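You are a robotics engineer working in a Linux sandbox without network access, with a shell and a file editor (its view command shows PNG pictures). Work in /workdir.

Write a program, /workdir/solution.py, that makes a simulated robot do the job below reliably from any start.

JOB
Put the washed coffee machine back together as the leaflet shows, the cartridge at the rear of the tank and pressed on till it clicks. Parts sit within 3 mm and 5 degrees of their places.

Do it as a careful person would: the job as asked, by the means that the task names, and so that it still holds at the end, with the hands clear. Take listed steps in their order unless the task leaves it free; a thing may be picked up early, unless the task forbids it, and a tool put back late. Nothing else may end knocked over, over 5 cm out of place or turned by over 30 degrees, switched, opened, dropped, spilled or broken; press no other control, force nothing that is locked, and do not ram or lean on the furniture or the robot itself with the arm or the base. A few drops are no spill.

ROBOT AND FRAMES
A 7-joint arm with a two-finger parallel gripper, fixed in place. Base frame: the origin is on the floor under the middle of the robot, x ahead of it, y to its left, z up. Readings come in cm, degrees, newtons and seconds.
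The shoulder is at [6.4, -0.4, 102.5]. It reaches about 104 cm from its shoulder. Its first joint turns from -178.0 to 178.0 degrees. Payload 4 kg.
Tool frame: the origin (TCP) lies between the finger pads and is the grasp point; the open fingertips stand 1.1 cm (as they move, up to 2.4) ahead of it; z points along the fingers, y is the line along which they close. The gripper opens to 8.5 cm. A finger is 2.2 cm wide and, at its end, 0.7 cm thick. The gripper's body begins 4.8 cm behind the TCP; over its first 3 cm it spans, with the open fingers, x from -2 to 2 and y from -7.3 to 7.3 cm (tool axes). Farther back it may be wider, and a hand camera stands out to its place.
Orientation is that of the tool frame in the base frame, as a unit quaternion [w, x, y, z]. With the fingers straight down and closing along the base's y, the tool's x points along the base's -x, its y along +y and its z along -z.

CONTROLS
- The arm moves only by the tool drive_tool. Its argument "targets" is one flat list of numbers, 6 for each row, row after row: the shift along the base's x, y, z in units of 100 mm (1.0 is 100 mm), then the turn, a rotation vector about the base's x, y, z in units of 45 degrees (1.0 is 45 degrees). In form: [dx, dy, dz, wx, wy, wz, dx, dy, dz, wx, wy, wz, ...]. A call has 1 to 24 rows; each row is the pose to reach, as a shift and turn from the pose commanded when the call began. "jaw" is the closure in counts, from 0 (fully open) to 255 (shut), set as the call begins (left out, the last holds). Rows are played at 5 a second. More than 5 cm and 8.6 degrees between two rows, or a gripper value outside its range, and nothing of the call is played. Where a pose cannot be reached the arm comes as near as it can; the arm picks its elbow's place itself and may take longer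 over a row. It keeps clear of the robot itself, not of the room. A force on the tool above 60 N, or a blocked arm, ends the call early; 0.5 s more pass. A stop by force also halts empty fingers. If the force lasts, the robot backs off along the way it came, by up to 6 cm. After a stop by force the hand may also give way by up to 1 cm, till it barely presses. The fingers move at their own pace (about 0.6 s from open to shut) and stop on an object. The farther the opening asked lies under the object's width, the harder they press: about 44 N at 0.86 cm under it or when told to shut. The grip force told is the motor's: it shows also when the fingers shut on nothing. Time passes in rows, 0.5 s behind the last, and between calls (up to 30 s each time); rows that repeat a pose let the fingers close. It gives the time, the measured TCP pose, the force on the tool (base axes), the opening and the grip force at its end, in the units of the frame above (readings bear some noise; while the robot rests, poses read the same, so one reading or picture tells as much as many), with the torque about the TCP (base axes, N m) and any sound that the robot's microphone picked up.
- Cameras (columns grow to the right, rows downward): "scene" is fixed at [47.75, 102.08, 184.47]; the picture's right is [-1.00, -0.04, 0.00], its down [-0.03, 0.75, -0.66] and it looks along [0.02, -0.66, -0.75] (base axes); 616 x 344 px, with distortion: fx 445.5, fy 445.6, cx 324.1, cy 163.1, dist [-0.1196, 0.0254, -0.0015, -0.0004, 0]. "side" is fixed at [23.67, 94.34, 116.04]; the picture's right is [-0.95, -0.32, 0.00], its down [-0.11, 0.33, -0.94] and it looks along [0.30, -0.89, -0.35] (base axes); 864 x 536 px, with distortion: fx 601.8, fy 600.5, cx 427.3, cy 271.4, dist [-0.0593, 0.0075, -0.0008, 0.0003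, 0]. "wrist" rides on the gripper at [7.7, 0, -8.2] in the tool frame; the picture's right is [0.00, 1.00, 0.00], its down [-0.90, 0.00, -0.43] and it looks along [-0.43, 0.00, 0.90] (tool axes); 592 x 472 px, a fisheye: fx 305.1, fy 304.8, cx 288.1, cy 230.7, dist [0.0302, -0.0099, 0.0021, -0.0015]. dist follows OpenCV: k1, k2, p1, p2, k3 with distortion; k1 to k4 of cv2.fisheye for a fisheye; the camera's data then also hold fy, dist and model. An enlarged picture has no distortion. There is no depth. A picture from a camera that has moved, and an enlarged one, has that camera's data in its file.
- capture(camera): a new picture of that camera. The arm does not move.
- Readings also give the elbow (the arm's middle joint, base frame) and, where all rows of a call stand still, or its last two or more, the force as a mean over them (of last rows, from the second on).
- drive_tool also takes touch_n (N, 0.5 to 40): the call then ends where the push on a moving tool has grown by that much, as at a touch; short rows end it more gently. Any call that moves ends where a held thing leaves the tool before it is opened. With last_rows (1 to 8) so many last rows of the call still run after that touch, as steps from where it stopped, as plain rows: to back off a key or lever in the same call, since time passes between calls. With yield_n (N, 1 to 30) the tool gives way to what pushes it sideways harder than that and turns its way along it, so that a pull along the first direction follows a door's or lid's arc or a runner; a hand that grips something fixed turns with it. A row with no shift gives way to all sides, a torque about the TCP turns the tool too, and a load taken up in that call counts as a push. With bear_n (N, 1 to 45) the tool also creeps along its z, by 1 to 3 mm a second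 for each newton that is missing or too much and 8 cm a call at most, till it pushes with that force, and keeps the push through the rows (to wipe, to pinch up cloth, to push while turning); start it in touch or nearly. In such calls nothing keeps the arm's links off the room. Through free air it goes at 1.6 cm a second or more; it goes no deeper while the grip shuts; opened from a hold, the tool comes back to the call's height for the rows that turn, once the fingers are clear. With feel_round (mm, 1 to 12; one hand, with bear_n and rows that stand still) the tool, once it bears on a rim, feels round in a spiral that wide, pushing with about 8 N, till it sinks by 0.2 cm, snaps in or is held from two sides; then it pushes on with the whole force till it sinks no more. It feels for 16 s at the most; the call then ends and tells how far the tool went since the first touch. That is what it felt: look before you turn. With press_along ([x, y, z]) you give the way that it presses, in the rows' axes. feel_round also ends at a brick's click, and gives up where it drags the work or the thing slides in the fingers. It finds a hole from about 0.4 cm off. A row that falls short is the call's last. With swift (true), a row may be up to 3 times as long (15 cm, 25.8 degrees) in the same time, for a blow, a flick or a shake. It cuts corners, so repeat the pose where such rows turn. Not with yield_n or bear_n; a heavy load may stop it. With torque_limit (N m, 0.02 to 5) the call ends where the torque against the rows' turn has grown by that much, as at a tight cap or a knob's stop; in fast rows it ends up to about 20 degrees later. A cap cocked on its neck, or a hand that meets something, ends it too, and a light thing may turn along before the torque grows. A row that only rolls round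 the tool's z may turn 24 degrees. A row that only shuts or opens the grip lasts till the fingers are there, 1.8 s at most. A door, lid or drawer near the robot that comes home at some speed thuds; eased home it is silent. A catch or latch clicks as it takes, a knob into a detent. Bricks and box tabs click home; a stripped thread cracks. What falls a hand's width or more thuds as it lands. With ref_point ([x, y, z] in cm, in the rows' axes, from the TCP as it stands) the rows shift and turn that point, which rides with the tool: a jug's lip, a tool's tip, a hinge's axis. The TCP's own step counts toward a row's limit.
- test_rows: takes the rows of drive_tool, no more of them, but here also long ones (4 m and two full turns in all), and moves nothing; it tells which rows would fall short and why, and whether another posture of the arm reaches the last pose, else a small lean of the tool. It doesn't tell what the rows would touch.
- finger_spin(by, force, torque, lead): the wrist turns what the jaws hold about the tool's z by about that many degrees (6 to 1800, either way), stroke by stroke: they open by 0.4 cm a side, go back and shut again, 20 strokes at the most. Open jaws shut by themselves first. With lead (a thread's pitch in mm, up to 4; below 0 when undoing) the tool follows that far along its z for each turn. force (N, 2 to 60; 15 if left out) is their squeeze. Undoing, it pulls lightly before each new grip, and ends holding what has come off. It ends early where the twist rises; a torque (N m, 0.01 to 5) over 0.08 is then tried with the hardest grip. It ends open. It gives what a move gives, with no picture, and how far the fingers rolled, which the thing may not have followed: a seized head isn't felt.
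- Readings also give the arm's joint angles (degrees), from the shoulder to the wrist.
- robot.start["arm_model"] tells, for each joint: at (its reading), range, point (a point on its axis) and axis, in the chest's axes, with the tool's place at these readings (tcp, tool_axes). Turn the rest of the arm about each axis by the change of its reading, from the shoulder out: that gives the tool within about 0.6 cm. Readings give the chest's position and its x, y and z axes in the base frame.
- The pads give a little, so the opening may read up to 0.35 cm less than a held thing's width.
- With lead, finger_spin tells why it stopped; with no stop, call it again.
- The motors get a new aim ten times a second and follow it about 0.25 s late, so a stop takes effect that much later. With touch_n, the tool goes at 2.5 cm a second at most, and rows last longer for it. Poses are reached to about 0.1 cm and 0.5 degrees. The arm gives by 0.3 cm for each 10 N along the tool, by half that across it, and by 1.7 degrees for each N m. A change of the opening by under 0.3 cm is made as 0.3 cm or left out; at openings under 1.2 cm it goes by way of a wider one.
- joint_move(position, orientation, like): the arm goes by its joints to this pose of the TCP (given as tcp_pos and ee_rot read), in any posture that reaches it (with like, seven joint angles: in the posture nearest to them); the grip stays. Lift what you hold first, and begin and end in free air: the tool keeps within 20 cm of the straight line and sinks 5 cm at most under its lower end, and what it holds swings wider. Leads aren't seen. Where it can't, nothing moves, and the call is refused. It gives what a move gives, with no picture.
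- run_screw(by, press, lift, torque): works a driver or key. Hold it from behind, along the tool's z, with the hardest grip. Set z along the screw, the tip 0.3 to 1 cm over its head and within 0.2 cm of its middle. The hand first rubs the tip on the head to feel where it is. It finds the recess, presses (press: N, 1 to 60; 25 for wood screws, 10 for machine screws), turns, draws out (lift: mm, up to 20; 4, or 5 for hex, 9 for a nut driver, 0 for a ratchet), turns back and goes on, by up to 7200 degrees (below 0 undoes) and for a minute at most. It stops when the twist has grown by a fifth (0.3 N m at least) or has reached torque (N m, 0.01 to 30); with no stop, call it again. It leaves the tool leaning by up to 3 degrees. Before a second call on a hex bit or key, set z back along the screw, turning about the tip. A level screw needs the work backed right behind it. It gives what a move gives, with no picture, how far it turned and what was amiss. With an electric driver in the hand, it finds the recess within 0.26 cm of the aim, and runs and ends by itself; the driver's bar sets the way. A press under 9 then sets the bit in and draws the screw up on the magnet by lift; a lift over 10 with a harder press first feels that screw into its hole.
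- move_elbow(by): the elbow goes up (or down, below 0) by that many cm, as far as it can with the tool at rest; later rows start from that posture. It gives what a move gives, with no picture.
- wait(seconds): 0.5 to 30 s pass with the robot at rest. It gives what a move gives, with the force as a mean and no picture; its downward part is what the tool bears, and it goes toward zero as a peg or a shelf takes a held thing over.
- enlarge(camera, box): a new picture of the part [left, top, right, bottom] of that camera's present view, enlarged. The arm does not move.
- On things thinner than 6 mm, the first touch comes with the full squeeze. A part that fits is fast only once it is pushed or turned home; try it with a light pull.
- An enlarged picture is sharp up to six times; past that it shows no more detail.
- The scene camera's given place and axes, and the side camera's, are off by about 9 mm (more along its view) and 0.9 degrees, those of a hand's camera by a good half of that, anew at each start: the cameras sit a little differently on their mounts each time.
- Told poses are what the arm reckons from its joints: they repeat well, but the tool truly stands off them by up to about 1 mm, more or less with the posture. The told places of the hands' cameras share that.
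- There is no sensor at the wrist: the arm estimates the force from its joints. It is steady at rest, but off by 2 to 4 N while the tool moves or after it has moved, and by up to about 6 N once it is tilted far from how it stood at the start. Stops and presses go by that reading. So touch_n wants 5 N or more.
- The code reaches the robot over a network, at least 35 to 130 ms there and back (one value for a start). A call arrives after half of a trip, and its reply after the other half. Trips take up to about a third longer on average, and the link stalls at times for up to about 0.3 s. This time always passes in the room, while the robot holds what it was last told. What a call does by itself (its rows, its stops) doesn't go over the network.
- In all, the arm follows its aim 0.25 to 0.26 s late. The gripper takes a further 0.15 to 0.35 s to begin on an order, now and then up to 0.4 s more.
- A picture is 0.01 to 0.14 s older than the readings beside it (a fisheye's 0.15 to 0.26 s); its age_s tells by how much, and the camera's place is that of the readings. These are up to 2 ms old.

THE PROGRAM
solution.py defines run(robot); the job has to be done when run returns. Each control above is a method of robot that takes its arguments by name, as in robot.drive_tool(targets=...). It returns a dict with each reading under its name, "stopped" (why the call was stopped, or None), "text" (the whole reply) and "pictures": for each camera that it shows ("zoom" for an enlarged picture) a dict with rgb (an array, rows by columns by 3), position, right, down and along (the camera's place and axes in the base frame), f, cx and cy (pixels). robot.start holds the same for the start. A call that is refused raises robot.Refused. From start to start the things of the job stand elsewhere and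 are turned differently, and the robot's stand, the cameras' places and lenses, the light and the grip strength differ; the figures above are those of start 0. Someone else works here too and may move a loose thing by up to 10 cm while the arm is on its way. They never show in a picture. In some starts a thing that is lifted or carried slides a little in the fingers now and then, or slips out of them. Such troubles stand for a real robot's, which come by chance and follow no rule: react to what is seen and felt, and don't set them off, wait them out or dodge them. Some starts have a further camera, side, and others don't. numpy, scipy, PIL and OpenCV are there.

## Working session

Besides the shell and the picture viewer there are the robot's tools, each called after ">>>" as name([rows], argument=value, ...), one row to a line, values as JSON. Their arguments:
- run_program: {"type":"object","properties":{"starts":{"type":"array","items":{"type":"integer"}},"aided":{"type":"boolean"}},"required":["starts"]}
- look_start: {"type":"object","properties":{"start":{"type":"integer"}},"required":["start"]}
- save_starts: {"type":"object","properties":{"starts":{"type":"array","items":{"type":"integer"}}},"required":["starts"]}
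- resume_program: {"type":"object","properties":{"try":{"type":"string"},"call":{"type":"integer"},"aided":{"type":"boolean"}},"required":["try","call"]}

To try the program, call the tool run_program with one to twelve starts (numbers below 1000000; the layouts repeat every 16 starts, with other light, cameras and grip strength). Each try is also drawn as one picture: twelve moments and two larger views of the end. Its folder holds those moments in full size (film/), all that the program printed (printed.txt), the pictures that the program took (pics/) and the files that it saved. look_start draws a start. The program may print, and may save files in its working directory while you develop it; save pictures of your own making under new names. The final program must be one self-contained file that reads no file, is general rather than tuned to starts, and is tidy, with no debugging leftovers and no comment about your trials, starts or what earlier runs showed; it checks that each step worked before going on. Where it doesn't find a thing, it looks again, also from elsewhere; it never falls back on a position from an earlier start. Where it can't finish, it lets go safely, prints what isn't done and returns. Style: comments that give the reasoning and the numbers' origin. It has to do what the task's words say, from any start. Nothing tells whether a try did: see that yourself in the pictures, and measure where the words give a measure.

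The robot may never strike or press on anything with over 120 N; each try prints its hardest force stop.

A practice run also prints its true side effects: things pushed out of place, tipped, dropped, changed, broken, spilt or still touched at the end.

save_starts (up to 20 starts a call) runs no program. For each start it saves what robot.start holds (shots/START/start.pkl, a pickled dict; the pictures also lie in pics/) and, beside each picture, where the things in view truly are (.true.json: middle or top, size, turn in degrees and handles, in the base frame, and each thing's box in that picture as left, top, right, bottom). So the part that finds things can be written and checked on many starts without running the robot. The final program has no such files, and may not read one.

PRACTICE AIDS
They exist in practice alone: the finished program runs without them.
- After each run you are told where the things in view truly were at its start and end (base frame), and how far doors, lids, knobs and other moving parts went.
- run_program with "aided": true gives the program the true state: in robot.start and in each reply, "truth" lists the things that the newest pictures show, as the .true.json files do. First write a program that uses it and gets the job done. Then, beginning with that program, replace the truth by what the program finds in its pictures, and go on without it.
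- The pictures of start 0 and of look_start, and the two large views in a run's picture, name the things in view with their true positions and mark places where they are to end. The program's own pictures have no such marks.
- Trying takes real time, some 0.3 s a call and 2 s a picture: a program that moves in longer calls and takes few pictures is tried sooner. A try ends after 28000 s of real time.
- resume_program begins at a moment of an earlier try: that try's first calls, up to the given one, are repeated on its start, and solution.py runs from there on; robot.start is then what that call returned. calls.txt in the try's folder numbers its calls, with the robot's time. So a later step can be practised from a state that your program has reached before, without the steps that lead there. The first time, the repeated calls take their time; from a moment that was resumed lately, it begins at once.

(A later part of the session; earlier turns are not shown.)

```bash
cd /workdir; cat src/h_job.py | head -480
```

```text
from g_look import *


# ----------------------------------------------------------------------------------------
# The job.
# ----------------------------------------------------------------------------------------
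# The force reading is off by up to 4 N in motion, so a touch counts from this much (N) on.
TOUCH = 7.0
# Steps of a quarter centimetre (cm a row): the arm runs on by one and a quarter after a touch, 10 N.
CREEP = 0.25
# A part waits this far (cm) over the rim of its seat while the camera lines it up.
HOVER = 1.2
# The job allows 0.3 cm and 5 degrees; this leaves room for the camera's error.
WITHIN = (0.21, 3.7)
# These parts' seats leave them no room to be off to the side, once they are down.
SNUG = ('tank', 'pipe', 'tank lid', 'bracket', 'basket', 'scoop', 'outlet arm')


class Job(Lookout):
    def __init__(self, robot):
        super().__init__(robot)
        self.surveyed = self.reviewed = False
        # For each part in the machine that has been checked: whether it sits well.
        self.checked = {}
        # How often each part has missed its seat, and how often it has been set right there.
        self.misses, self.mends = dict.fromkeys(ORDER, 0), dict.fromkeys(ORDER, 0)

    # ------------------------------------------------------------------ seats
    def in_machine(self, name):
        return self.scene.bases.get(name) == 'machine'

    def top(self, name):
        model, pose = self.scene.bodies([name])[0]
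        return apply(pose, model.points[:, 2].max() * Z)

    def seat(self, name):
        """Where a part is to go: its place in the machine, moved as its carrier stands off its own."""
        poses, part = self.scene.poses, PARTS[name]
        pose = poses['machine'] @ part.seat
        if not self.in_machine(part.carrier):
            return pose
        carrier = PARTS[part.carrier]
        entry = apply(part.seat, part.rim * Z)
        origin = apply(poses[part.carrier] @ inv(carrier.seat), entry) if carrier.turns else apply(
            poses[part.carrier], (0, 0, entry[2] - carrier.seat[2, 3]))
        towards = poses[part.carrier if carrier.turns else 'machine'][:3, 0]
        if name == 'outlet arm':
            towards = self.top('basket lid') - origin
        return shift(*origin[:2], pose[2, 3]) @ turn(Z, heading(towards))

    def target(self, name):
        """Where a part is to end: if it has the room, half way from its carrier's middle to its own
        place in the machine, so that the two parts' errors don't add up."""
        return line(self.seat(name), self.scene.poses['machine'] @ PARTS[name].seat, 3)[int(PARTS[name].loose)]

    def station_pose(self, name, station):
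        if station.base == 'block':
            return self.scene.poses['block'] @ inv(station.planner.block) @ station.pose
        return self.seat(name) if station.base else station.pose

    def settle(self, name, views):
        """Measures where a seated part stands, within the play that its seat leaves it."""
        part = PARTS[name]
        seat = self.scene.poses['machine'] @ self.holders[name]['machine']
        far, lean, spin = part.play
        if name == 'pipe' and self.in_machine('tank lid'):
            # The hole in the lid holds it upright.
            lean /= 4
        guess = refine(views, Guess([(part.model, seat)], [far, far, 0, lean, lean, spin * bool(part.turns)], seat),
                       self.others(name), 0.3)
        moved = inv(seat) @ guess.pose
        if guess.support > SURE and np.all(np.abs(np.r_[moved[:3, 3], rotvec(moved)]) < 2 * guess.give + 0.1):
            self.scene.poses[name] = guess.pose
            return guess.support
        return 0

    # ------------------------------------------------------------------ the part in the hand
    def pads(self):
        """The middle of where the pads press."""
        return self.arm.pose @ shift(0, 0, fingertip(self.arm.opening) - 0.6)

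    def refit_held(self, view):
        """Corrects how the part sits in the hand. The pads centre it between them; it can only
        slide along them and swing about the line along which they close. The camera sees a slide
        towards itself poorly, so the part is taken to have stayed unless it clearly hasn't.
        Tells whether it is where it now seems, as far as the view can show."""
        (model, pose), pads, others = self.in_hand()[0], self.pads(), self.scene.bodies()
        best = Guess([(model, pose)], [0.03, 0.03, 0.03, 0.3, 0.5, 0.4], pads)
        fit([view], [best], others, 0.1)
        if best.count < FEW:
            return True
        for drop, swing in itertools.product((0, 0.6), (0, -8, 8, -18, 18)):
            start = shift(0, 0, -drop) @ pads @ turn(Y, swing) @ inv(pads) @ pose
            guess = Guess([(model, start)], [0.2, 0.04, 0.2, 1, 3, 1.5], pads)
            fit([view], [guess], others, 0.35)
            if guess.support > best.support + 0.04:
                best = guess
            # A part that has missed its seat isn't where it seemed to be, so then all the starts are tried.
            if best.support > 0.65 and not self.misses[self.held]:
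                break
        if best.support > 0.35:
            self.grip = inv(best.pose) @ self.arm.pose
        return best.support > 0.35

    # ------------------------------------------------------------------ taking
    def grasp(self, name):
        """Shuts the fingers on a part; returns the station that it is at."""
        arm, scene, model = self.arm, self.scene, PARTS[name].model
        station, pose, tool, width, grip = Planner(arm, scene, name).next_step(self.seat(name), name not in self.untold)
        aim = inv(scene.poses[name]) @ tool
        try:
            self.travel(tool @ shift(0, 0, -station.approach), opened(width, station.gap), [name, 'machine'])
        except Trouble:
            scene.failed.append(tool)
            raise
        # It is looked at twice more on the way in, as it may be moved at any time.
        for back in (2.5, 0):
            middle = apply(scene.poses[name], model.middle)
            if self.refit(name, [self.view(middle, model.reach + 1.5)], 0.5) > 1.0:
                raise Trouble(f'the {name} has been moved')
            goal = scene.poses[name] @ aim
            beside = goal @ shift(0, 0, (inv(goal) @ arm.pose)[2, 3])
            rows = [*paced(line(arm.pose, beside, 2), 0.4), *paced(line(beside, goal @ shift(0, 0, -back), 2), 0.45)]
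            arm.play(rows + rows[-1:], touch_n=TOUCH)
            short = -(inv(goal) @ arm.pose)[2, 3] - back
            if short > 0.3:
                arm.glide(goal @ shift(0, 0, -station.approach))
                raise self.bump(tool, f'the fingers met something {short:.1f} cm short of the {name}')
        arm.open_to(max(width - 1.2, 0))
        if not -0.45 < arm.opening - width < 0.35 or arm.opening < 0.08:
            felt = arm.opening
            self.let_go(width, station)
            self.lose(name)
            scene.failed.append(tool)
            raise Trouble(f'the fingers shut to {felt:.1f} cm on the {name}, not to {width:.1f}')
        # The pads centre the part between them, but along them it stays where it was seen.
        miss = inv(goal) @ arm.pose
        self.grip, self.width = grip @ shift(miss[:3, 3] * [1, 0, 1]) @ turn(Y, rotvec(miss)[1]), arm.opening
        return station

    def take(self, name):
        arm, scene, model = self.arm, self.scene, PARTS[name].model
        if name in self.untold:
            self.tell_ends(name)
        try:
            station = self.grasp(name)
        except NoGrip:
            # A fresh look may show more room round it.
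            self.lose(name)
            raise
        if station.base == 'block':
            self.holders[name]['block'] = inv(scene.poses['block']) @ scene.poses[name]
        self.held, start, perched = name, arm.pose, name in scene.perched
        scene.remove(name)
        # The heaviest part weighs a few newtons; a pull far over that means that it is caught.
        arm.glide(shift(0, 0, station.depth + HOVER) @ start, 1.0, **({'touch_n': 20} if station.base or perched else {}))
        self.feel_held()
        if arm.stopped:
            arm.glide(start, 0.5, touch_n=BUMP)
            self.lose(name)
            self.let_go(self.width, station)
            raise self.bump(start, f'the {name} is caught')
        self.refit_held(self.view(apply(self.in_hand()[0][1], model.middle), model.reach + 1))

    def let_go(self, width, station):
        """Opens the fingers and draws them back along their length."""
        self.arm.open_to(opened(width, station.gap) + 0.1)
        self.held = None
        self.arm.glide(self.arm.pose @ shift(0, 0, -station.approach), 1.0)

    # ------------------------------------------------------------------ putting
    def put(self, name, to_seat):
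        """Brings the held part to its seat, or to the next place on its way there."""
        arm, scene, width = self.arm, self.scene, self.width
        station, pose, tool, _, _ = Planner(arm, scene, name, (self.grip, width)).next_step(self.seat(name), to_seat)
        fall = (pose - station.pose)[2, 3]
        likeness, roll = inv(station.pose) @ shift(0, 0, -fall) @ pose, inv(pose @ self.grip) @ tool

        def tool_at(height):
            return shift(0, 0, height) @ self.station_pose(name, station) @ likeness @ self.grip @ roll

        hover = station.depth + HOVER
        if station.base:
            self.holders[name][station.base] = inv(scene.poses[station.base]) @ station.pose @ likeness
        self.come_inland(station.pose)
        try:
            self.travel(tool_at(hover), watch=[station.base or 'machine'])
        except Trouble:
            scene.failed.append(tool)
            raise
        for _ in range(3):
            self.line_up(name, station)
            miss = inv(tool_at(hover)) @ arm.pose
            far, angle = np.linalg.norm(miss[:3, 3]), np.linalg.norm(rotvec(miss))
            if far > 2 or angle > 12:
                raise Trouble(f'the {name} is {far:.1f} cm and {angle:.0f} degrees off its line')
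            arm.glide(tool_at(hover), 0.5)
            if far < 0.3 and angle < 1.5:
                break
        pressed_on = name == 'cartridge' and station.base == 'machine'
        arm.clicked &= not pressed_on
        left = self.lower(name, station, tool_at, fall)
        if left or (pressed_on and not self.press()):
            # A press that fails leaves the part askew in the fingers, so it counts as two misses.
            self.misses[name] += 1 if left else 2
            arm.glide(tool_at(hover), 1.0, touch_n=20)
            message = f'the {name} stops {left:.1f} cm short' if left else "the cartridge doesn't go on"
            if station.base == 'block':
                self.lose('block')
            raise Trouble(message) if station.base else self.bump(tool, message)
        self.held, scene.poses[name] = None, self.station_pose(name, station) @ likeness
        if station.base:
            self.holders[name][station.base] = inv(scene.poses[station.base]) @ scene.poses[name]
            scene.bases[name] = station.base
        if pressed_on:
            self.straighten()
        if name == 'tank lid' and self.in_machine(name):
            scene.poses['pipe'] = self.seat('pipe')
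        self.let_go(width, station)
        if station.tilts:
            self.lose(name)
        elif station.base != 'machine':
            model, pose = scene.bodies([name])[0]
            self.refit(name, [self.view(apply(pose, model.middle), model.reach + 2)])

    def line_up(self, name, station):
        """Measures the part in the hand and what it is to go into, in one picture."""
        model, pose = self.in_hand()[0]
        entry = apply(self.station_pose(name, station), station.depth * Z)
        view = self.view((entry + apply(pose, model.middle)) / 2, max(model.reach + 2, 7))
        if not self.refit_held(view) and station.base:
            self.misses[name] += 1
            raise Trouble(f"the {name} isn't seen where it was in the hand")
        if station.base:
            self.refit(station.base, [view], 0.35)
        if station.base == 'machine':
            for thing in filter(self.in_machine, (PARTS[name].carrier, PARTS[name].guide)):
                self.settle(thing, [view])

    def lead(self, name, height):
        """How far aside a part goes, at that height over its seat, to fetch its guide."""
        seat = self.seat(name)
        if name == 'tank lid':
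            # The pipe may lean by half a centimetre; the lid's hole takes it and sets it upright.
            return (self.top('pipe') - seat[:3, 3]) * [1, 1, 0] * np.interp(height, (1.0, 1.8), (0, 1))
        if name == 'outlet arm':
            # Once the socket is on the pipe, which gives by 0.2 cm, the nozzle seeks the lid's knob.
            miss = (apply(inv(seat), self.top('basket lid')) - NOZZLE)[0]
            return np.clip(miss, -0.2, 0.2) * seat[:3, 0] * np.interp(height, (0.7, 1.0), (1, 0))
        return 0

    def sink(self, name, station, tool_at, fall, aside):
        """Lowers the part till it touches, that far aside of its line."""
        arm, seating = self.arm, station.base == 'machine'
        near = fall + min(PARTS[name].rim / 2, 0.5)
        way = [shift(aside + (self.lead(name, height) if seating else 0)) @ tool_at(height)
               for height in np.r_[np.arange((arm.pose - tool_at(0))[2, 3], near, -CREEP), near]]
        if arm.play(way, touch_n=TOUCH):
            # The last millimetres go slowly, and only as far past the seat as its height may be wrong:
            # a firm push would shake the parts under this one out of place.
            end = shift(aside) @ tool_at(fall or (-0.2 if seating else -0.5))
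            end = self.target(name) @ inv(self.seat(name)) @ end if seating else end
            arm.play([*line(way[-1], end, 8), end], touch_n=TOUCH)

    def lower(self, name, station, tool_at, fall):
        """Lowers the part by feel, and seeks the way in where it stops on a rim. Returns how far
        short it stays, 0 if it is home."""
        arm, seating = self.arm, station.base == 'machine'
        # Home and stuck are told apart a good half of the way up the rim; the cartridge has its last 0.8 cm pressed.
        slack = 0.3 if fall else min(0.6 * PARTS[name].rim, 0.7) if seating else 1.0
        slack += 0.8 * (name == 'cartridge' and seating)
        # Feeling round may take the hand deeper than there is room, or drag the jug round on its plate.
        # Then single spots on a spiral are tried.
        pokes = fall > 1 or (seating and name in ('jug lid', 'tube'))
        for attempt in range(9 if pokes else 3 if station.base else 1):
            if not attempt:
                self.sink(name, station, tool_at, fall, np.zeros(3))
            elif pokes:
                aside = 0.1 * np.sqrt(attempt) * radial(137.5 * attempt)
                arm.play([shift(0, 0, 0.6) @ arm.pose, shift(aside) @ tool_at(fall + left + 0.6)])
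                self.sink(name, station, tool_at, fall, aside)
            else:
                arm.bear(9, feel_round=1 + 3 * attempt)
            self.feel_held()
            left = (arm.pose - tool_at(fall))[2, 3]
            if left < slack:
                if attempt and seating and not pokes:
                    # Feeling round has pushed the part, and those under it, to the end of their play.
                    middle = self.target(name) @ inv(self.seat(name)) @ tool_at(fall + left + 0.2)
                    arm.glide(middle, CREEP / 2, touch_n=TOUCH)
                return 0
        return left

    def press(self):
        """Presses the cartridge on, step by step up to the 45 N of the hardest push fit, till it clicks.
        Tells whether it may be home: then it mustn't be lifted, as the tank would come along."""
        arm, start = self.arm, self.arm.pose
        for force in (12, 17, 22, 27, 31, 35, 40, 45):
            sunk = (start - arm.pose)[2, 3]
            # Sinking by twice the spigot's height, the hand can only be sliding down the handle.
            if arm.clicked or sunk > 1.7:
                break
            if force == 27 and sunk < 0.15:
                # It doesn't give at all, so it stands on the spigot's edge.
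                arm.bear(force, feel_round=4)
            else:
                # The arm gives sideways under the push, which would cock the cartridge.
                arm.bear(force, (start - arm.pose)[:2, 3])
        arm.bear(5)
        return arm.clicked or (start - arm.pose)[2, 3] > 0.6

    def straighten(self):
        """The cartridge rocks on its spigot and stays as it is left, so its top is moved over its
        foot: by sight if the camera can tell, else by where the pads hold it."""
        arm, poses = self.arm, self.scene.poses
        for _ in range(4):
            if self.looks_steeply():
                self.settle('cartridge', [self.view(apply(poses['cartridge'], 7.5 * Z), 3.5)])
                top = self.top('cartridge')
            else:
                pose = arm.pose @ inv(self.grip)
                top = apply(pose, (inv(pose) @ self.pads())[2, 3] * Z)
            lean = (top - self.seat('cartridge')[:3, 3]) * [1, 1, 0]
            if np.linalg.norm(lean) < 0.15:
                break
            arm.glide(shift(-lean) @ arm.pose, 0.3, touch_n=BUMP)
            poses['cartridge'] = self.seat('cartridge')

    # ------------------------------------------------------------------ checking
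    def measure(self, name, views, leeway=0.0):
        """Fits a part in the machine both as seated and as lying anyhow; keeps the better pose.
        Returns its support and whether it is in its place, give or take that `leeway` (cm)."""
        part, scene, target = PARTS[name], self.scene, self.target(name)
        support = self.settle(name, views)
        free = refine(views, self.guess(name), self.others(name), 0.5)
        # With more freedom a fit always does a little better, the more so the fewer edges it has.
        if free.support > max(support + 0.05 + 8 / (free.count + 10), SEEN):
            support, scene.poses[name] = free.support, free.pose
        pose = scene.poses[name]
        # The nozzle goes half a centimetre into the lid's knob, unless it stands on the rim.
        if name == 'outlet arm' and (self.top('basket lid') - apply(pose, NOZZLE))[2] < 0.25 - leeway:
            return support, False
        miss = apply(pose, part.model.middle) - apply(target, part.model.middle)
        far = np.linalg.norm(miss * ([0.4, 0.4, 1] if name in SNUG else 1))
        angle = min(offset(part.model, pose, target @ likeness, part.turns)[1] for likeness in part.likenesses())
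        return support, far < WITHIN[0] + leeway and angle < WITHIN[1]

    def sits(self, name):
        """Whether a part sits well: by a look from where the hand is or, in doubt, from all round."""
        model, pose = self.scene.bodies([name])[0]
        views = [self.view(apply(pose, model.middle), model.reach + 2)]
        support, placed_well = self.measure(name, views)
        if not (placed_well and support > GOOD and self.looks_steeply() and self.edge_count(name, views) > FEW):
            views = self.look_round(apply(pose, model.middle + model.half * Z), 26, model.reach + 4, 3, of=(name, pose))
            # One view tells little about depth, so what it has made of the pose is dropped.
            self.scene.poses[name] = pose
            self.refit('machine', views)
            support, placed_well = self.measure(name, views)
        if support < SEEN:
            self.lose(name)
            raise Trouble(f'the {name} is not in its seat')
        return placed_well and (name != 'cartridge' or self.arm.clicked)

    def review(self):
        """Looks the machine over from three sides, for parts that have come out of place. From that far,
        the camera's error is larger."""
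        views = self.look_round(apply(self.scene.poses['machine'], 13 * Z), 34, 17, 3)
        self.refit('machine', views)
        seated = list(filter(self.in_machine, ORDER))
        # A part that is mostly covered by now can't be judged again.
        for name in [name for name in seated if name in self.checked and self.edge_count(name, views) > FEW * len(views)]:
            support, placed_well = self.measure(name, views, leeway=0.15)
            self.checked[name] &= placed_well
            if support < SEEN:
                self.lose(name)
            elif not placed_well and name in ('scoop', seated[-1]):
                # With nothing on top of it, it can still be set right.
                del self.checked[name]
        self.bumped = False

    # ------------------------------------------------------------------ the steps
    def step(self):
        """Does the next thing that is to be done; tells whether there was one."""
        if not self.surveyed:
            self.survey()
            self.surveyed = True
        self.find_lost()
        self.checked = {name: well for name, well in self.checked.items() if self.in_machine(name)}
        name = next((name for name in ORDER if name not in self.checked), None)
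        if self.checked and (self.bumped or not (name or self.reviewed)):
            self.review()
            self.reviewed = not name
        elif self.held:
            # After two misses the part is set down and taken again, for a grip that is known exactly.
            again = self.misses[self.held] >= 2
            self.misses[self.held] *= not again
            self.put(self.held, to_seat=self.held == name and not again and name not in self.untold)
        elif name is None:
            return False
        elif not self.in_machine(name):
            self.take(name)
        elif (well := self.sits(name)) or self.mends[name] >= 2:
            self.checked[name] = well
        else:
            self.mends[name] += 1
            print(f"The {name} doesn't sit well and is set right.")
            if name == 'cartridge' and (self.arm.clicked or (self.scene.poses[name] - self.seat(name))[2, 3] < 0.35):
                station = self.grasp(name)
                self.press()
                self.straighten()
                self.let_go(self.width, station)
            else:
                self.take(name)
        return True

    def work(self):
        """Takes step after step. Each part is allowed thirty steps and eight troubles; having no grip counts as three."""
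        troubles, steps = collections.Counter(), collections.Counter()
        while True:
            stage = len(self.checked)
            steps[stage] += 1
            if steps[stage] > 30 or troubles[stage] > 8:
                raise Trouble('trying again is of no use')
            try:
                if not self.step():
                    return
            except Missing:
                raise
            except Trouble as trouble:
                print(f'Trying again: {trouble}.')
                troubles[stage] += 3 if isinstance(trouble, NoGrip) else 1

    def stand_down(self):
        """Sets down what is in the hand and lifts the hand clear."""
        arm = self.arm
        with contextlib.suppress(Trouble):
            if self.held and 'machine' in self.scene.poses:
                self.put(self.held, to_seat=False)
        with contextlib.suppress(Trouble):
            if self.held:
                # With no better place to be reached, it goes on whatever is under it.
                arm.glide(shift(0, 0, self.scene.height - arm.pose[2, 3]) @ arm.pose, 2 * CREEP, touch_n=TOUCH)
                arm.open_to(opened(self.width))
            arm.play(paced(arm.rise(arm.pose, 12)), touch_n=BUMP)


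def run(robot):
    job = Job(robot)
    try:
        job.work()
    except Trouble as trouble:
        print(f'Stopping: {trouble}.')
    job.stand_down()
    open_steps = [name for name in ORDER if not job.checked.get(name)]
    print(f'Not done: {", ".join(open_steps)}.' if open_steps else 'The coffee machine is together again.')
```

```bash
cd /workdir; cat src/g_look.py
```

```text
from f_plan import *


# ----------------------------------------------------------------------------------------
# Looking about.
# ----------------------------------------------------------------------------------------
# A thing that is there shows its colour on half its surface or more.
COLOURED = 0.4
# A push that has grown by this much (N) on the way down means that something is in the way.
BUMP = 12.0
# So few points of its edges, under half of what a small part has in full view, tell nothing about a thing.
FEW = 55


def upright(model, pose):
    """A level frame under a body's middle, to turn it about."""
    return shift(*apply(pose, model.middle)[:2], apply(pose, model.points)[:, 2].min())


def offset(model, a, b, turns=1):
    """How far apart two poses of a model are: its middle (cm) and its turn (degrees)."""
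    angle = np.linalg.norm(rotvec(a @ inv(b))) if turns else angle_between(a[:3, 2], b[:3, 2])
    return np.linalg.norm(apply(a, model.middle) - apply(b, model.middle)), angle


def lack(sights, count):
    """For each line of sight, by what share `count` of it falls short of the best line's."""
    ways, index = np.unique(np.round(sights, 2), axis=0, return_inverse=True)
    counts = np.array([count(way) for way in ways])
    return (1 - counts / max(counts.max(), 1))[index]


class Lookout:
    """Carries the hand about, and keeps the scene true to what the wrist camera shows."""

    def __init__(self, robot):
        self.arm = Arm(robot)
        self.scene = Scene(find_table(robot.start['pictures']))
        self.camera = Camera(robot, self.arm.pose, self.scene.table)
        # The part in the hand, the tool's pose in its frame, and the width it is held by.
        self.held, self.grip, self.width = None, None, None
        # Things that have to be looked for, each with the point where it was last; and which way was up then, in its own frame.
        self.lost, self.ups = {}, {name: Z for name in PARTS}
        # For each part, its poses in the frames of the holders that it may have slipped into.
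        self.holders = {name: {} for name in PARTS}
        # For each thing, the poses where it seemed to be till a closer look.
        self.mirages = {name: [] for name in PARTS}
        # The parts whose ends have yet to be told apart, and whether the hand has met something.
        self.untold, self.bumped = set(), False

    # ------------------------------------------------------------------ getting about
    def balls(self, opening=None):
        balls = hand_balls(round(opening or self.arm.opening, 1))
        if self.held:
            points = apply(inv(self.grip), PARTS[self.held].model.surface(200)[0])
            balls = np.concatenate([balls, np.column_stack([points, np.full(len(points), 0.1)])])
        return balls

    def in_hand(self):
        return [(PARTS[self.held].model, self.arm.pose @ inv(self.grip))] if self.held else []

    def feel_held(self):
        """Notices by the fingers' opening that the part has slipped out."""
        if self.held and self.arm.opening < max(self.width - 0.6, 0.08):
            name = self.held
            self.lose(name)
            self.held = None
            self.arm.open_to(self.width + 0.3)
            raise Trouble(f'the {name} has slipped out of the fingers')

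    @property
    def least(self):
        """How high the hand passes over the bare table. A part is carried low, so that it doesn't
        fall far if it slips. Else the hand stays over the loose parts (12 cm), and till the leaflet
        is found over that too (26 cm)."""
        return self.scene.height + (29 if 'leaflet' not in self.scene.poses else 3 if self.held and not self.lost else 13)

    def travel(self, goal, opening=None, watch=()):
        """Goes up, over and, by feel, down to a pose. Before it goes down it sets the fingers and
        checks that the things in `watch` are still in their places."""
        arm, may_rise = self.arm, True
        hands = [self.balls(width) for width in (np.linspace(arm.opening, opening, 4) if opening else [None])]
        # The arm picks its elbow's place as it rises, so the swing is worked out again up there.
        for legs_left in range(8, -1, -1):
            way = route(arm, self.scene, goal, hands, self.least, may_rise and legs_left, self.held, legs_left > 3)
            if way is None:
                self.scene.failed.append(goal)
                self.edge_away()
                raise Trouble('there is no free way for the arm')
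            up, angles, down = way
            if len(up) > 1:
                may_rise = arm.play(paced(up))
            else:
                may_rise = arm.swing(angles, arm.forward(angles[-1:])[0] if down is None else down[0])
            self.feel_held()
            if arm.stopped or not (may_rise or len(up) > 1):
                raise self.bump(goal, f'the arm was stopped on its way: {arm.stopped or "out of reach"}')
            if len(up) == 1 and down is not None:
                break
        if opening:
            arm.open_to(opening)
            if arm.opening > opening + 0.4:
                arm.open_to(arm.opening + 1)
                raise self.bump(goal, 'there is something between the fingers')
        if watch:
            self.confirm(watch)
        if not arm.play([*paced(down), goal] if len(down) > 1 else [goal], touch_n=BUMP):
            self.feel_held()
            arm.glide(shift(0, 0, 2) @ arm.pose)
            raise self.bump(goal, 'the hand met something on its way down')
        self.feel_held()

    def come_inland(self, bound_for):
        """Draws the held part away from the table's front edge before it is raised, as it could fall to the
        floor there if it slipped. It goes as far and as low as there is room, but not past its goal."""
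        arm, table, (model, pose) = self.arm, self.scene.table, self.in_hand()[0]
        here, there = (apply(inv(table) @ place, model.middle) for place in (pose, bound_for))
        steps, best = np.arange(0, min(there[1], INLAND - TABLE_HALF[1]) - here[1]), (1.5, None)
        for side, climb in itertools.product((0, -0.6, 0.6, -1.2, 1.2), (0.15, 0.5, 1)) if len(steps) else ():
            way = np.array([shift(far * table[:3, :3] @ (side, 1, climb)) @ arm.pose for far in steps])
            gaps = self.scene.clearance(arm_balls(arm, way, self.balls()))
            count = np.argmin([*(gaps > np.minimum(2.5, gaps[0] - 0.1 + 0.1 * steps)) & (arm.strain(way) < 3), False])
            merit = (count - 1) * (1 - 0.4 * climb - 0.1 * abs(side - np.sign(there[0] - here[0])))
            best = max(best, (merit, way[:count]), key=lambda choice: choice[0])
        if best[1] is not None:
            arm.play(paced(best[1], 2.0), touch_n=BUMP)
            self.feel_held()
            if arm.stopped:
                raise self.bump(best[1][-1], f'the {self.held} met something')

    def edge_away(self):
        """Moves the hand by 2 cm: up, back or aside, whichever way has the most room."""
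        arm = self.arm
        ways = [Z, -arm.pose[:3, 2], *(unit(radial(side) + Z / 3) for side in range(0, 360, 45))]
        poses = np.array([[shift(far * way) @ arm.pose for far in (1, 2)] for way in ways])
        room = self.scene.clearance(arm_balls(arm, poses, self.balls())).sum(1)
        arm.glide(poses[room.argmax(), 1], touch_n=BUMP)

    def bump(self, goal, message):
        """The trouble of a hand that didn't get to its goal. Things near it are then in doubt."""
        self.scene.failed.append(goal)
        self.bumped = True
        for name, pose in self.scene.poses.items():
            if name not in self.scene.bases and np.linalg.norm((pose - self.arm.pose)[:2, 3]) < 25:
                self.lose(name)
        return Trouble(message)

    def view(self, middle, radius):
        return self.camera.view(self.arm.pose, self.arm.opening, middle, radius)

    def looks_steeply(self):
        """Whether the camera looks down enough to tell how far from it a thing stands."""
        return angle_between(self.arm.pose[:3, :3] @ SIGHT, -Z) < 45

    def look_from(self, target, distance, radius, cost):
        """A view of a target from the best place at that distance; `cost` rates poses and lines of sight."""
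        opening = None if self.held else FULL_OPENING
        for distance in distance + np.arange(0, 25, 6):
            poses, strain, sights = viewpoints(self.arm, self.scene, self.camera, target, distance, self.balls(opening))
            low = self.scene.too_low(placed(poses, self.balls(opening)), self.least)
            if len(poses):
                best = np.argmin(strain + cost(poses, sights) + low)
                self.travel(poses[best], opening if self.arm.opening < 8 else None)
                return self.view(target, radius)
        raise Trouble('there is no place to look from')

    def look_down(self, target, distance, radius):
        return self.look_from(target, distance, radius, lambda poses, sights: angle_between(sights, -Z) / 20)

    def in_sight(self, eye, points, name):
        """Which of these points of a thing no other thing hides from that eye."""
        return ~np.any([model.hides(*(apply(inv(pose), spots) for spots in (eye, points))) for model, pose in self.others(name)], 0)

    def look_round(self, target, distance, radius, count, earlier=(), apart=40, of=None):
        """The earlier views and so many more, from sides that far apart (degrees) and with the hand turned
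        differently. With `of`, a part's name and pose, they are from where other things hide little of it."""
        views = list(earlier)

        def sameness(poses, sights):
            cost = angle_between(sights, -Z) / 40
            if of:
                points = apply(of[1], PARTS[of[0]].model.surface(60)[0])
                cost = cost + 6 * lack(sights, lambda way: self.in_sight(target - distance * way, points, of[0]).sum())
            if views:
                sides = np.min([angle_between(sights, target - view.pose[:3, 3]) for view in views], 0)
                turns = np.min([angle_between(poses[:, :3, 1], view.tool[:3, 1]) for view in views], 0)
                cost = cost - 2.5 * (np.minimum(sides / apart, 1) + np.minimum(turns / 70, 1))
            return cost

        for _ in range(count):
            views.append(self.look_from(target, distance, radius, sameness))
        return views

    def sweep(self, depth=-9):
        """Five views along the table, that far behind its middle line, and one towards its back."""
        table = self.scene.table
        start = np.sign(apply(inv(table), self.arm.pose[:3, 3])[0] or 1)
        shots = [((start * x, depth, 0), 54, 28, -Z) for x in (44, 22, 0, -22, -44)] + [((5, 15, 8), 62, 45, (0, 0.6, -0.8))]
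        return [self.look_from(apply(table, target), distance, radius, lambda poses, sights: (
            angle_between(sights, table[:3, :3] @ way) / 12 + angle_between(poses[:, :3, 1], table[:3, 0]) / 40))
            for target, distance, radius, way in shots]

    # ------------------------------------------------------------------ finding things
    def guess(self, name, pose=None, loose=1.0):
        """A thing, with what is in it, as it may have moved on the table or in its holder."""
        scene, model = self.scene, PARTS[name].model
        known = scene.poses.get(name, pose)
        pose = known if pose is None else pose
        bodies = [(model, pose)] + [(body, pose @ inv(known) @ place) for body, place in scene.bodies(scene.group(name)[1:])]
        if name == 'scoop' and name in scene.bases:
            # Its round handle lets it turn anyhow. It is top-heavy, and leans to any side as far as its
            # hole lets it: by 10 degrees in the block.
            lean = 10 if scene.bases[name] == 'block' else 0
            upright_again = np.degrees(np.cross(pose[:3, 2], Z))
            likely = [np.r_[0, 0, 0, upright_again + lean * radial(side)] for side in range(0, 360 if lean else 1, 40)]
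            likely += [np.r_[0, 0, 0, upright_again * (not lean) + spin * Z] for spin in np.outer(range(30, 181, 30), (1, -1)).flat]
            give = [0.2, 0.2, 0.02, 7, 7, 20] if lean else [0.2, 0.2, 0.3, 3, 3, 20]
            return Guess(bodies, give, shift(apply(pose, 1.4 * Z)), likely)
        if scene.bases.get(name) == 'block':
            return Guess(bodies, [0.2, 0.2, 0.02, 4, 4, 0], shift(apply(pose, 1.4 * Z)))
        if name in scene.bases:
            return Guess(bodies, [0.3, 0.3, 0.3, 3, 3, 5 * bool(PARTS[name].turns)], upright(model, pose))
        spin = min(8, 50 / model.reach) * loose
        if name in scene.perched:
            return Guess(bodies, [0.6 * loose] * 3 + [spin] * 3, pose @ shift(model.middle))
        if name == 'scoop' and 'block' in scene.poses and PARTS['block'].model.distance(
                apply(inv(scene.poses['block']) @ pose, model.points)).min() < 0.3:
            # Its bowl may lie on the block's foot, 0.4 cm up, with the tip of its handle on the table.
            return Guess(bodies, [loose, loose, 0, 3, 3, spin], shift(pose[:3, 3]))
        return Guess(bodies, [loose, loose, 0, 0, 0, spin], upright(model, pose))

    def others(self, name):
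        """The bodies that may hide a thing."""
        groups = [part for thing in (name, *self.lost) for part in self.scene.group(thing)]
        return self.scene.bodies(without=groups) + self.in_hand()

    def edge_count(self, name, views):
        """How many points of a thing's edges the views can show."""
        return sum(len(view.edges(self.scene.bodies([name])[0], self.others(name))['points']) for view in views)

    def proof(self, views, guess, others, least=SURE):
        """How much speaks for a fitted guess: 0 unless it is over the table, a view has most of it, and
        its edges and colour are there; else the more, the more of its edges are."""
        model, pose = guess.bodies[0]
        points = apply(pose, model.surface(60)[0])
        # A rod is easily taken to be where the table's own edge runs.
        on_table = np.all(np.abs(apply(inv(self.scene.table), points)[:, :2]) < TABLE_HALF - 1.3, 1).any()
        if (guess.support < least or not on_table or max(view.shows(points).mean() for view in views) < 0.6
                or colour_support(views, guess.bodies[0], others + guess.bodies[1:]) < COLOURED):
            return 0
        return (guess.support - SEEN) * np.sqrt(guess.count)

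    def find(self, name, views, around, radius, rests, least=SURE):
        """Searches the views for a thing, and enters it in the scene if it is there. It is taken to be
        on the table in one of these rests or, if none are given, to lie anyhow on other things."""
        scene, part, others = self.scene, PARTS[name], self.others(name)
        model, tried, most, best = part.model, [], 0, None
        scene.perched = scene.perched - {name} if rests else scene.perched | {name}

        def among(pose, poses):
            return any(np.less(offset(model, pose, other, part.turns), (1.2, 15)).all() for other in poses)

        for rough in (search(views, part, rests, around, radius, scene.table) if rests
                      else search_anyhow(views, part, around, radius, others, scene.height)):
            points = apply(rough, model.surface(60)[0])
            if among(rough, tried) or any(
                    np.mean(body.distance(apply(inv(place), points)) < 0) > 0.2 for body, place in others):
                continue
            # The block's ends differ only while the pipe stands in it. Else the least turn is the likeliest.
            ends = sorted(rough @ part.likenesses(), key=lambda end: offset(model, end, scene.poses.get(name, rough))[1])
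            for pose in ends[:2 if 'pipe' in scene.group(name)[1:] else 1]:
                guess = self.guess(name, pose)
                # A fit that is half way there is given more steps.
                for _ in range(3):
                    before = guess.support
                    fit(views, [guess], others, max(0.9, model.reach / 18))
                    if not max(0.33, before + 0.03) < guess.support < 0.7:
                        break
                # The tank, being clear, looks much the same upside down; a thing has more likely stayed as it was.
                tumble = angle_between(guess.pose[2, :3] @ part.likenesses()[:, :3, :3], self.ups[name]).min()
                proof = self.proof(views, guess, others, least) * (1 - tumble / 720)
                if proof > most and not among(guess.pose, self.mirages[name]):
                    most, best = proof, guess.pose
            tried += [rough, guess.pose]
            if len(tried) >= (8 if most else 24) * (1 if rests else 3):
                break
        if most:
            scene.move(name, best @ inv(scene.poses.setdefault(name, best)))
            self.lost.pop(name, None)
            if part.mark:
                self.untold.add(name)
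        return bool(most)

    def find_again(self, name, views, around, radius, rests):
        """Finds a lost thing. In one view a small part can be mistaken for the edges of others, so
        unless it is just where it was, it has to be found in two closer views from other sides too."""
        scene, part = self.scene, PARTS[name]
        before = scene.poses.get(name)
        for view in views:
            view.known, view.maps = self.others(name), {}
        for _ in range(3):
            if not self.find(name, views, around, radius, rests):
                break
            pose = scene.poses[name]
            if name not in ORDER or (before is not None and np.less(offset(part.model, before, pose, part.turns), (0.4, 6)).all()):
                return True
            self.lost[name] = middle = apply(pose, part.model.middle)
            reach = part.model.reach
            close = self.look_round(middle, 24 + reach, 4 + reach, 2, views[:1], 35 if rests else 18, (name, pose))[1:]
            # Close up, faint inner edges count too, so less support has to do.
            if self.find(name, close, middle, 0, rests, least=0.49):
                return True
            self.mirages[name].append(scene.remove(name))
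        return False

    def find_in_holder(self, name, views):
        """Checks whether a part is in a place that it was taken from or was being put into."""
        scene = self.scene
        for base, place in self.holders[name].items():
            scene.poses[name], scene.bases[name] = scene.poses[base] @ place, base
            others = self.others(name)
            guess = refine(views, self.guess(name), others, 0.5)
            if self.proof(views, guess, others):
                scene.poses[name] = guess.pose
                del self.lost[name]
                return True
            scene.remove(name)
        return False

    def tell_ends(self, name):
        """Looks at the mark of a part whose ends are much alike, and turns its pose round if need be:
        in light and shade alike, the tank's spigot is redder than its floor by 0.1 or more, and so is the
        outlet's nozzle than its socket. Where the mark can't be seen, as in a tank on its side, the ends
        stay untold."""
        model, pose = self.scene.bodies([name])[0]
        points, face = model.surface(4000)
        marked = np.flatnonzero(model.colours[face] == PARTS[name].mark)
        points, face = points[marked], face[marked]
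        flip = shift(model.middle) @ turn(Z, 180) @ shift(-model.middle)
        middle, distance, eyes = apply(pose, model.middle), 28, []

        def visible(eye, pose):
            local = apply(inv(pose), eye)
            facing = model.normals[face] @ unit(local - points.mean(0)) > 0.2
            return facing & ~model.hides(local, points) & self.in_sight(eye, apply(pose, points), name)

        def hidden(poses, sights):
            again = sum(angle_between(sights, middle - eye) < 15 for eye in eyes)
            return 3 * again + 6 * lack(sights, lambda way: min(
                visible(middle - distance * way, pose @ end).sum() for end in (np.eye(4), flip)))

        for _ in range(3):
            view = self.look_from(middle, distance, model.reach + 2, hidden)
            eyes.append(view.pose[:3, 3])
            self.refit(name, [view])
            tones_seen = []
            for end in (self.scene.poses[name], self.scene.poses[name] @ flip):
                spots = apply(end, points[visible(eyes[-1], end)])
                spots = spots[view.shows(spots)]
                tones_seen.append(sample(view.tone, view.pixels(spots)[None])[0, :, 1].mean() if len(spots) else np.nan)
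            if abs(tones_seen[0] - tones_seen[1]) > 0.07:
                self.scene.poses[name] = self.scene.poses[name] @ (flip if tones_seen[0] < tones_seen[1] else np.eye(4))
                self.untold.remove(name)
                return

    def refit(self, name, views, spread=0.6):
        """Corrects a thing's pose by these views; tells how far it was off (cm)."""
        guess, before = refine(views, self.guess(name, loose=0.5), self.others(name), spread), self.scene.poses[name]
        if guess.count < FEW:
            return 0
        if guess.support < SEEN:
            self.lose(name)
            raise Trouble(f'the {name} is not where it was')
        self.scene.move(name, guess.motion)
        far, angle = offset(PARTS[name].model, before, guess.pose, PARTS[name].turns)
        return far + np.radians(angle) * PARTS[name].model.reach

    def lose(self, name):
        """Marks a thing as lost, and for a part in a holder that one too."""
        for thing in filter(None, (self.scene.bases.get(name), name)):
            model, pose = (self.in_hand() if thing == self.held else self.scene.bodies([thing]))[0]
            self.lost[thing], self.ups[thing] = apply(pose, model.middle), pose[2, :3]

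    def confirm(self, names):
        """Checks, from where the hand is, those of these things that it has well in view, and in
        one wide picture the other loose things beside which it is to go down."""
        scene, eye = self.scene, self.arm.pose @ self.camera.on_tool
        names = dict.fromkeys(scene.bases.get(name, name) for name in names)
        for name in names:
            model, pose = scene.bodies([name])[0]
            middle = apply(pose, model.middle)
            if angle_between(apply(inv(eye), middle), Z) < 40 and self.refit(
                    name, [self.view(middle, model.reach + 3)], 0.8) > 1.2:
                raise Trouble(f'the {name} has been moved')
        wide = self.view(apply(eye, 10 * Z), 99)
        for name in [name for name in scene.poses if name not in (*names, *scene.bases, 'leaflet')]:
            (model, pose), others, guess = scene.bodies([name])[0], self.others(name), self.guess(name, loose=0.3)
            near = np.linalg.norm((pose - self.arm.pose)[:2, 3]) < 22 + model.reach
            if near and wide.nears((model, pose)) and wide.shows(apply(pose, model.surface(60)[0]), others).mean() > 0.5:
                fit([wide], [guess], others, 0.25)
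                # Where a thing has gone, shadows and the like bear out a quarter of its edges at the most.
                if guess.count > 40 and guess.support < 0.28:
                    self.lose(name)
                    raise Trouble(f'the {name} is not where it was')

    def survey(self):
        """Finds all the things, and with them how the camera sits on its mount."""
        scene, middle = self.scene, self.scene.table[:3, 3]
        scene.poses, scene.bases, self.lost = {}, {}, {}
        views = self.sweep()
        self.guess_mount(views)
        for name in ('leaflet', 'machine'):
            if not self.find(name, views, middle, 70, PARTS[name].rests[:1]):
                self.lost[name] = middle
        self.find_lost()
        close = self.calibrate()
        # The pipe and the tube dry in the block, and are looked for as one with it.
        scene.poses.update(block=np.eye(4), pipe=BLOCK_HOLES['pipe'], tube=BLOCK_HOLES['tube'])
        scene.bases.update(pipe='block', tube='block')
        self.lost = {name: middle for name in ['block', *ORDER] if name not in scene.bases}
        # The more things are known, seen from near and far, the more exactly they give the mount;
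        # and with a better mount, more of them are found.
        self.align(views + close)
        for _ in range(2):
            if [name for name in list(self.lost) if self.find(name, views, middle, 70, PARTS[name].rests[:1])]:
                self.align(views + close)
        edges = Guess([(TABLE_TOP, scene.table)], [2, 2, 0, 0, 0, 2], scene.table)
        fit(views, [edges], scene.bodies(), 2.0)
        if edges.support > SEEN:
            scene.table[:] = edges.pose

    def guess_mount(self, views):
        """A first fit of the camera's mount, to what is most like the machine. With the mount as it is
        told, the views may disagree by half a centimetre, and then they bear nothing out."""
        scene, machine = self.scene, PARTS['machine']
        best = (SURE, np.eye(4), scene.height)
        for rough in search(views, machine, machine.rests, scene.table[:3, 3], 70, scene.table)[:5]:
            guess, self.camera.mount = self.guess('machine', rough), np.eye(4)
            fit(views, [guess], [], 1.2, calibrate=True)
            if guess.support > best[0]:
                best = (guess.support, self.camera.mount, guess.pose[2, 3])
        _, self.camera.mount, scene.table[2, 3] = best

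    def align(self, views):
        """Fits the camera's mount and all the known things together."""
        names = [name for name in self.scene.poses if name not in (*self.scene.bases, *self.lost)]
        guesses = [self.guess(name, loose=0.5) for name in names]
        fit(views, guesses, [], 0.3, calibrate=True)
        for name, guess in zip(names, guesses):
            self.scene.move(name, guess.motion)
        self.scene.table[2, 3] = self.scene.poses['machine'][2, 3]

    def calibrate(self):
        """Fits the camera's mount to five views of the machine, and returns these."""
        scene, mount = self.scene, self.camera.mount
        for _ in range(3):
            views = self.look_round(apply(scene.poses['machine'], 8 * Z), 36, 17, 5)
            guess = Guess(scene.bodies(['machine']), [1, 1, 0, 0, 0, 3], scene.poses['machine'])
            fit(views, [guess], [], 0.8, calibrate=True)
            # Had it been moved in between, no one pose would suit nearly all of its edges.
            if guess.support > 0.7:
                scene.table[2, 3] = guess.pose[2, 3]
                scene.poses['machine'] = guess.pose
                return views
            self.camera.mount = mount
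            self.lost['machine'] = guess.pose[:3, 3]
            self.find_lost()
        raise Trouble("the machine's pictures don't agree with each other")

    def look_for(self, name, around):
        """Looks for a thing on the table round its last place, from above and from two sides; then closely in
        its holders; then on top of what stands there; then all over the table and the machine. Tells whether it is found."""
        scene, part, reach = self.scene, PARTS[name], PARTS[name].model.reach

        def in_holders():
            poses = [scene.poses[base] @ place for base, place in self.holders[name].items()]
            return any(self.find_in_holder(name, self.look_round(apply(pose, part.model.middle), 24 + reach, 4 + reach, 2, of=(name, pose)))
                       for pose in poses if np.linalg.norm((pose[:3, 3] - around)[:2]) < 15)

        def on_things(place, apart):
            middle = place + 12 * Z
            return name in ORDER and self.find_again(name, self.look_round(middle, 38, 17, 3, apart=apart), middle, 15, [])

        def on_table(depth):
            return self.find_again(name, self.sweep(depth), scene.table[:3, 3], 70, part.rests)

        views = [self.look_down(around, 38 + reach, 16 + reach)]
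        if self.find_in_holder(name, views) or self.find_again(name, views, around, 14, part.rests):
            return True
        views = self.look_round(around, 44, 26, 2, views)
        # Only steep views show the inside of the tank, only slanted ones what lies under the basket.
        return (self.find_in_holder(name, views) or self.find_again(name, views, around, 24, part.rests)
                or in_holders() or on_things(around, 20) or on_table(-14)
                or on_things(scene.poses.get('machine', scene.table)[:3, 3], 45) or on_table(6))

    def find_lost(self):
        scene = self.scene
        while self.lost:
            name, around = next(iter(self.lost.items()))
            if name in scene.bases:
                around, base = scene.poses[name][:3, 3], scene.bases[name]
                self.holders[name][base] = inv(scene.poses[base]) @ scene.remove(name)
            self.mirages[name] = []
            if not self.look_for(name, np.r_[around[:2], scene.height]):
                del self.lost[name]
                scene.remove(name)
                if name != 'leaflet':
                    raise Missing(f'the {name} is nowhere to be seen')
```

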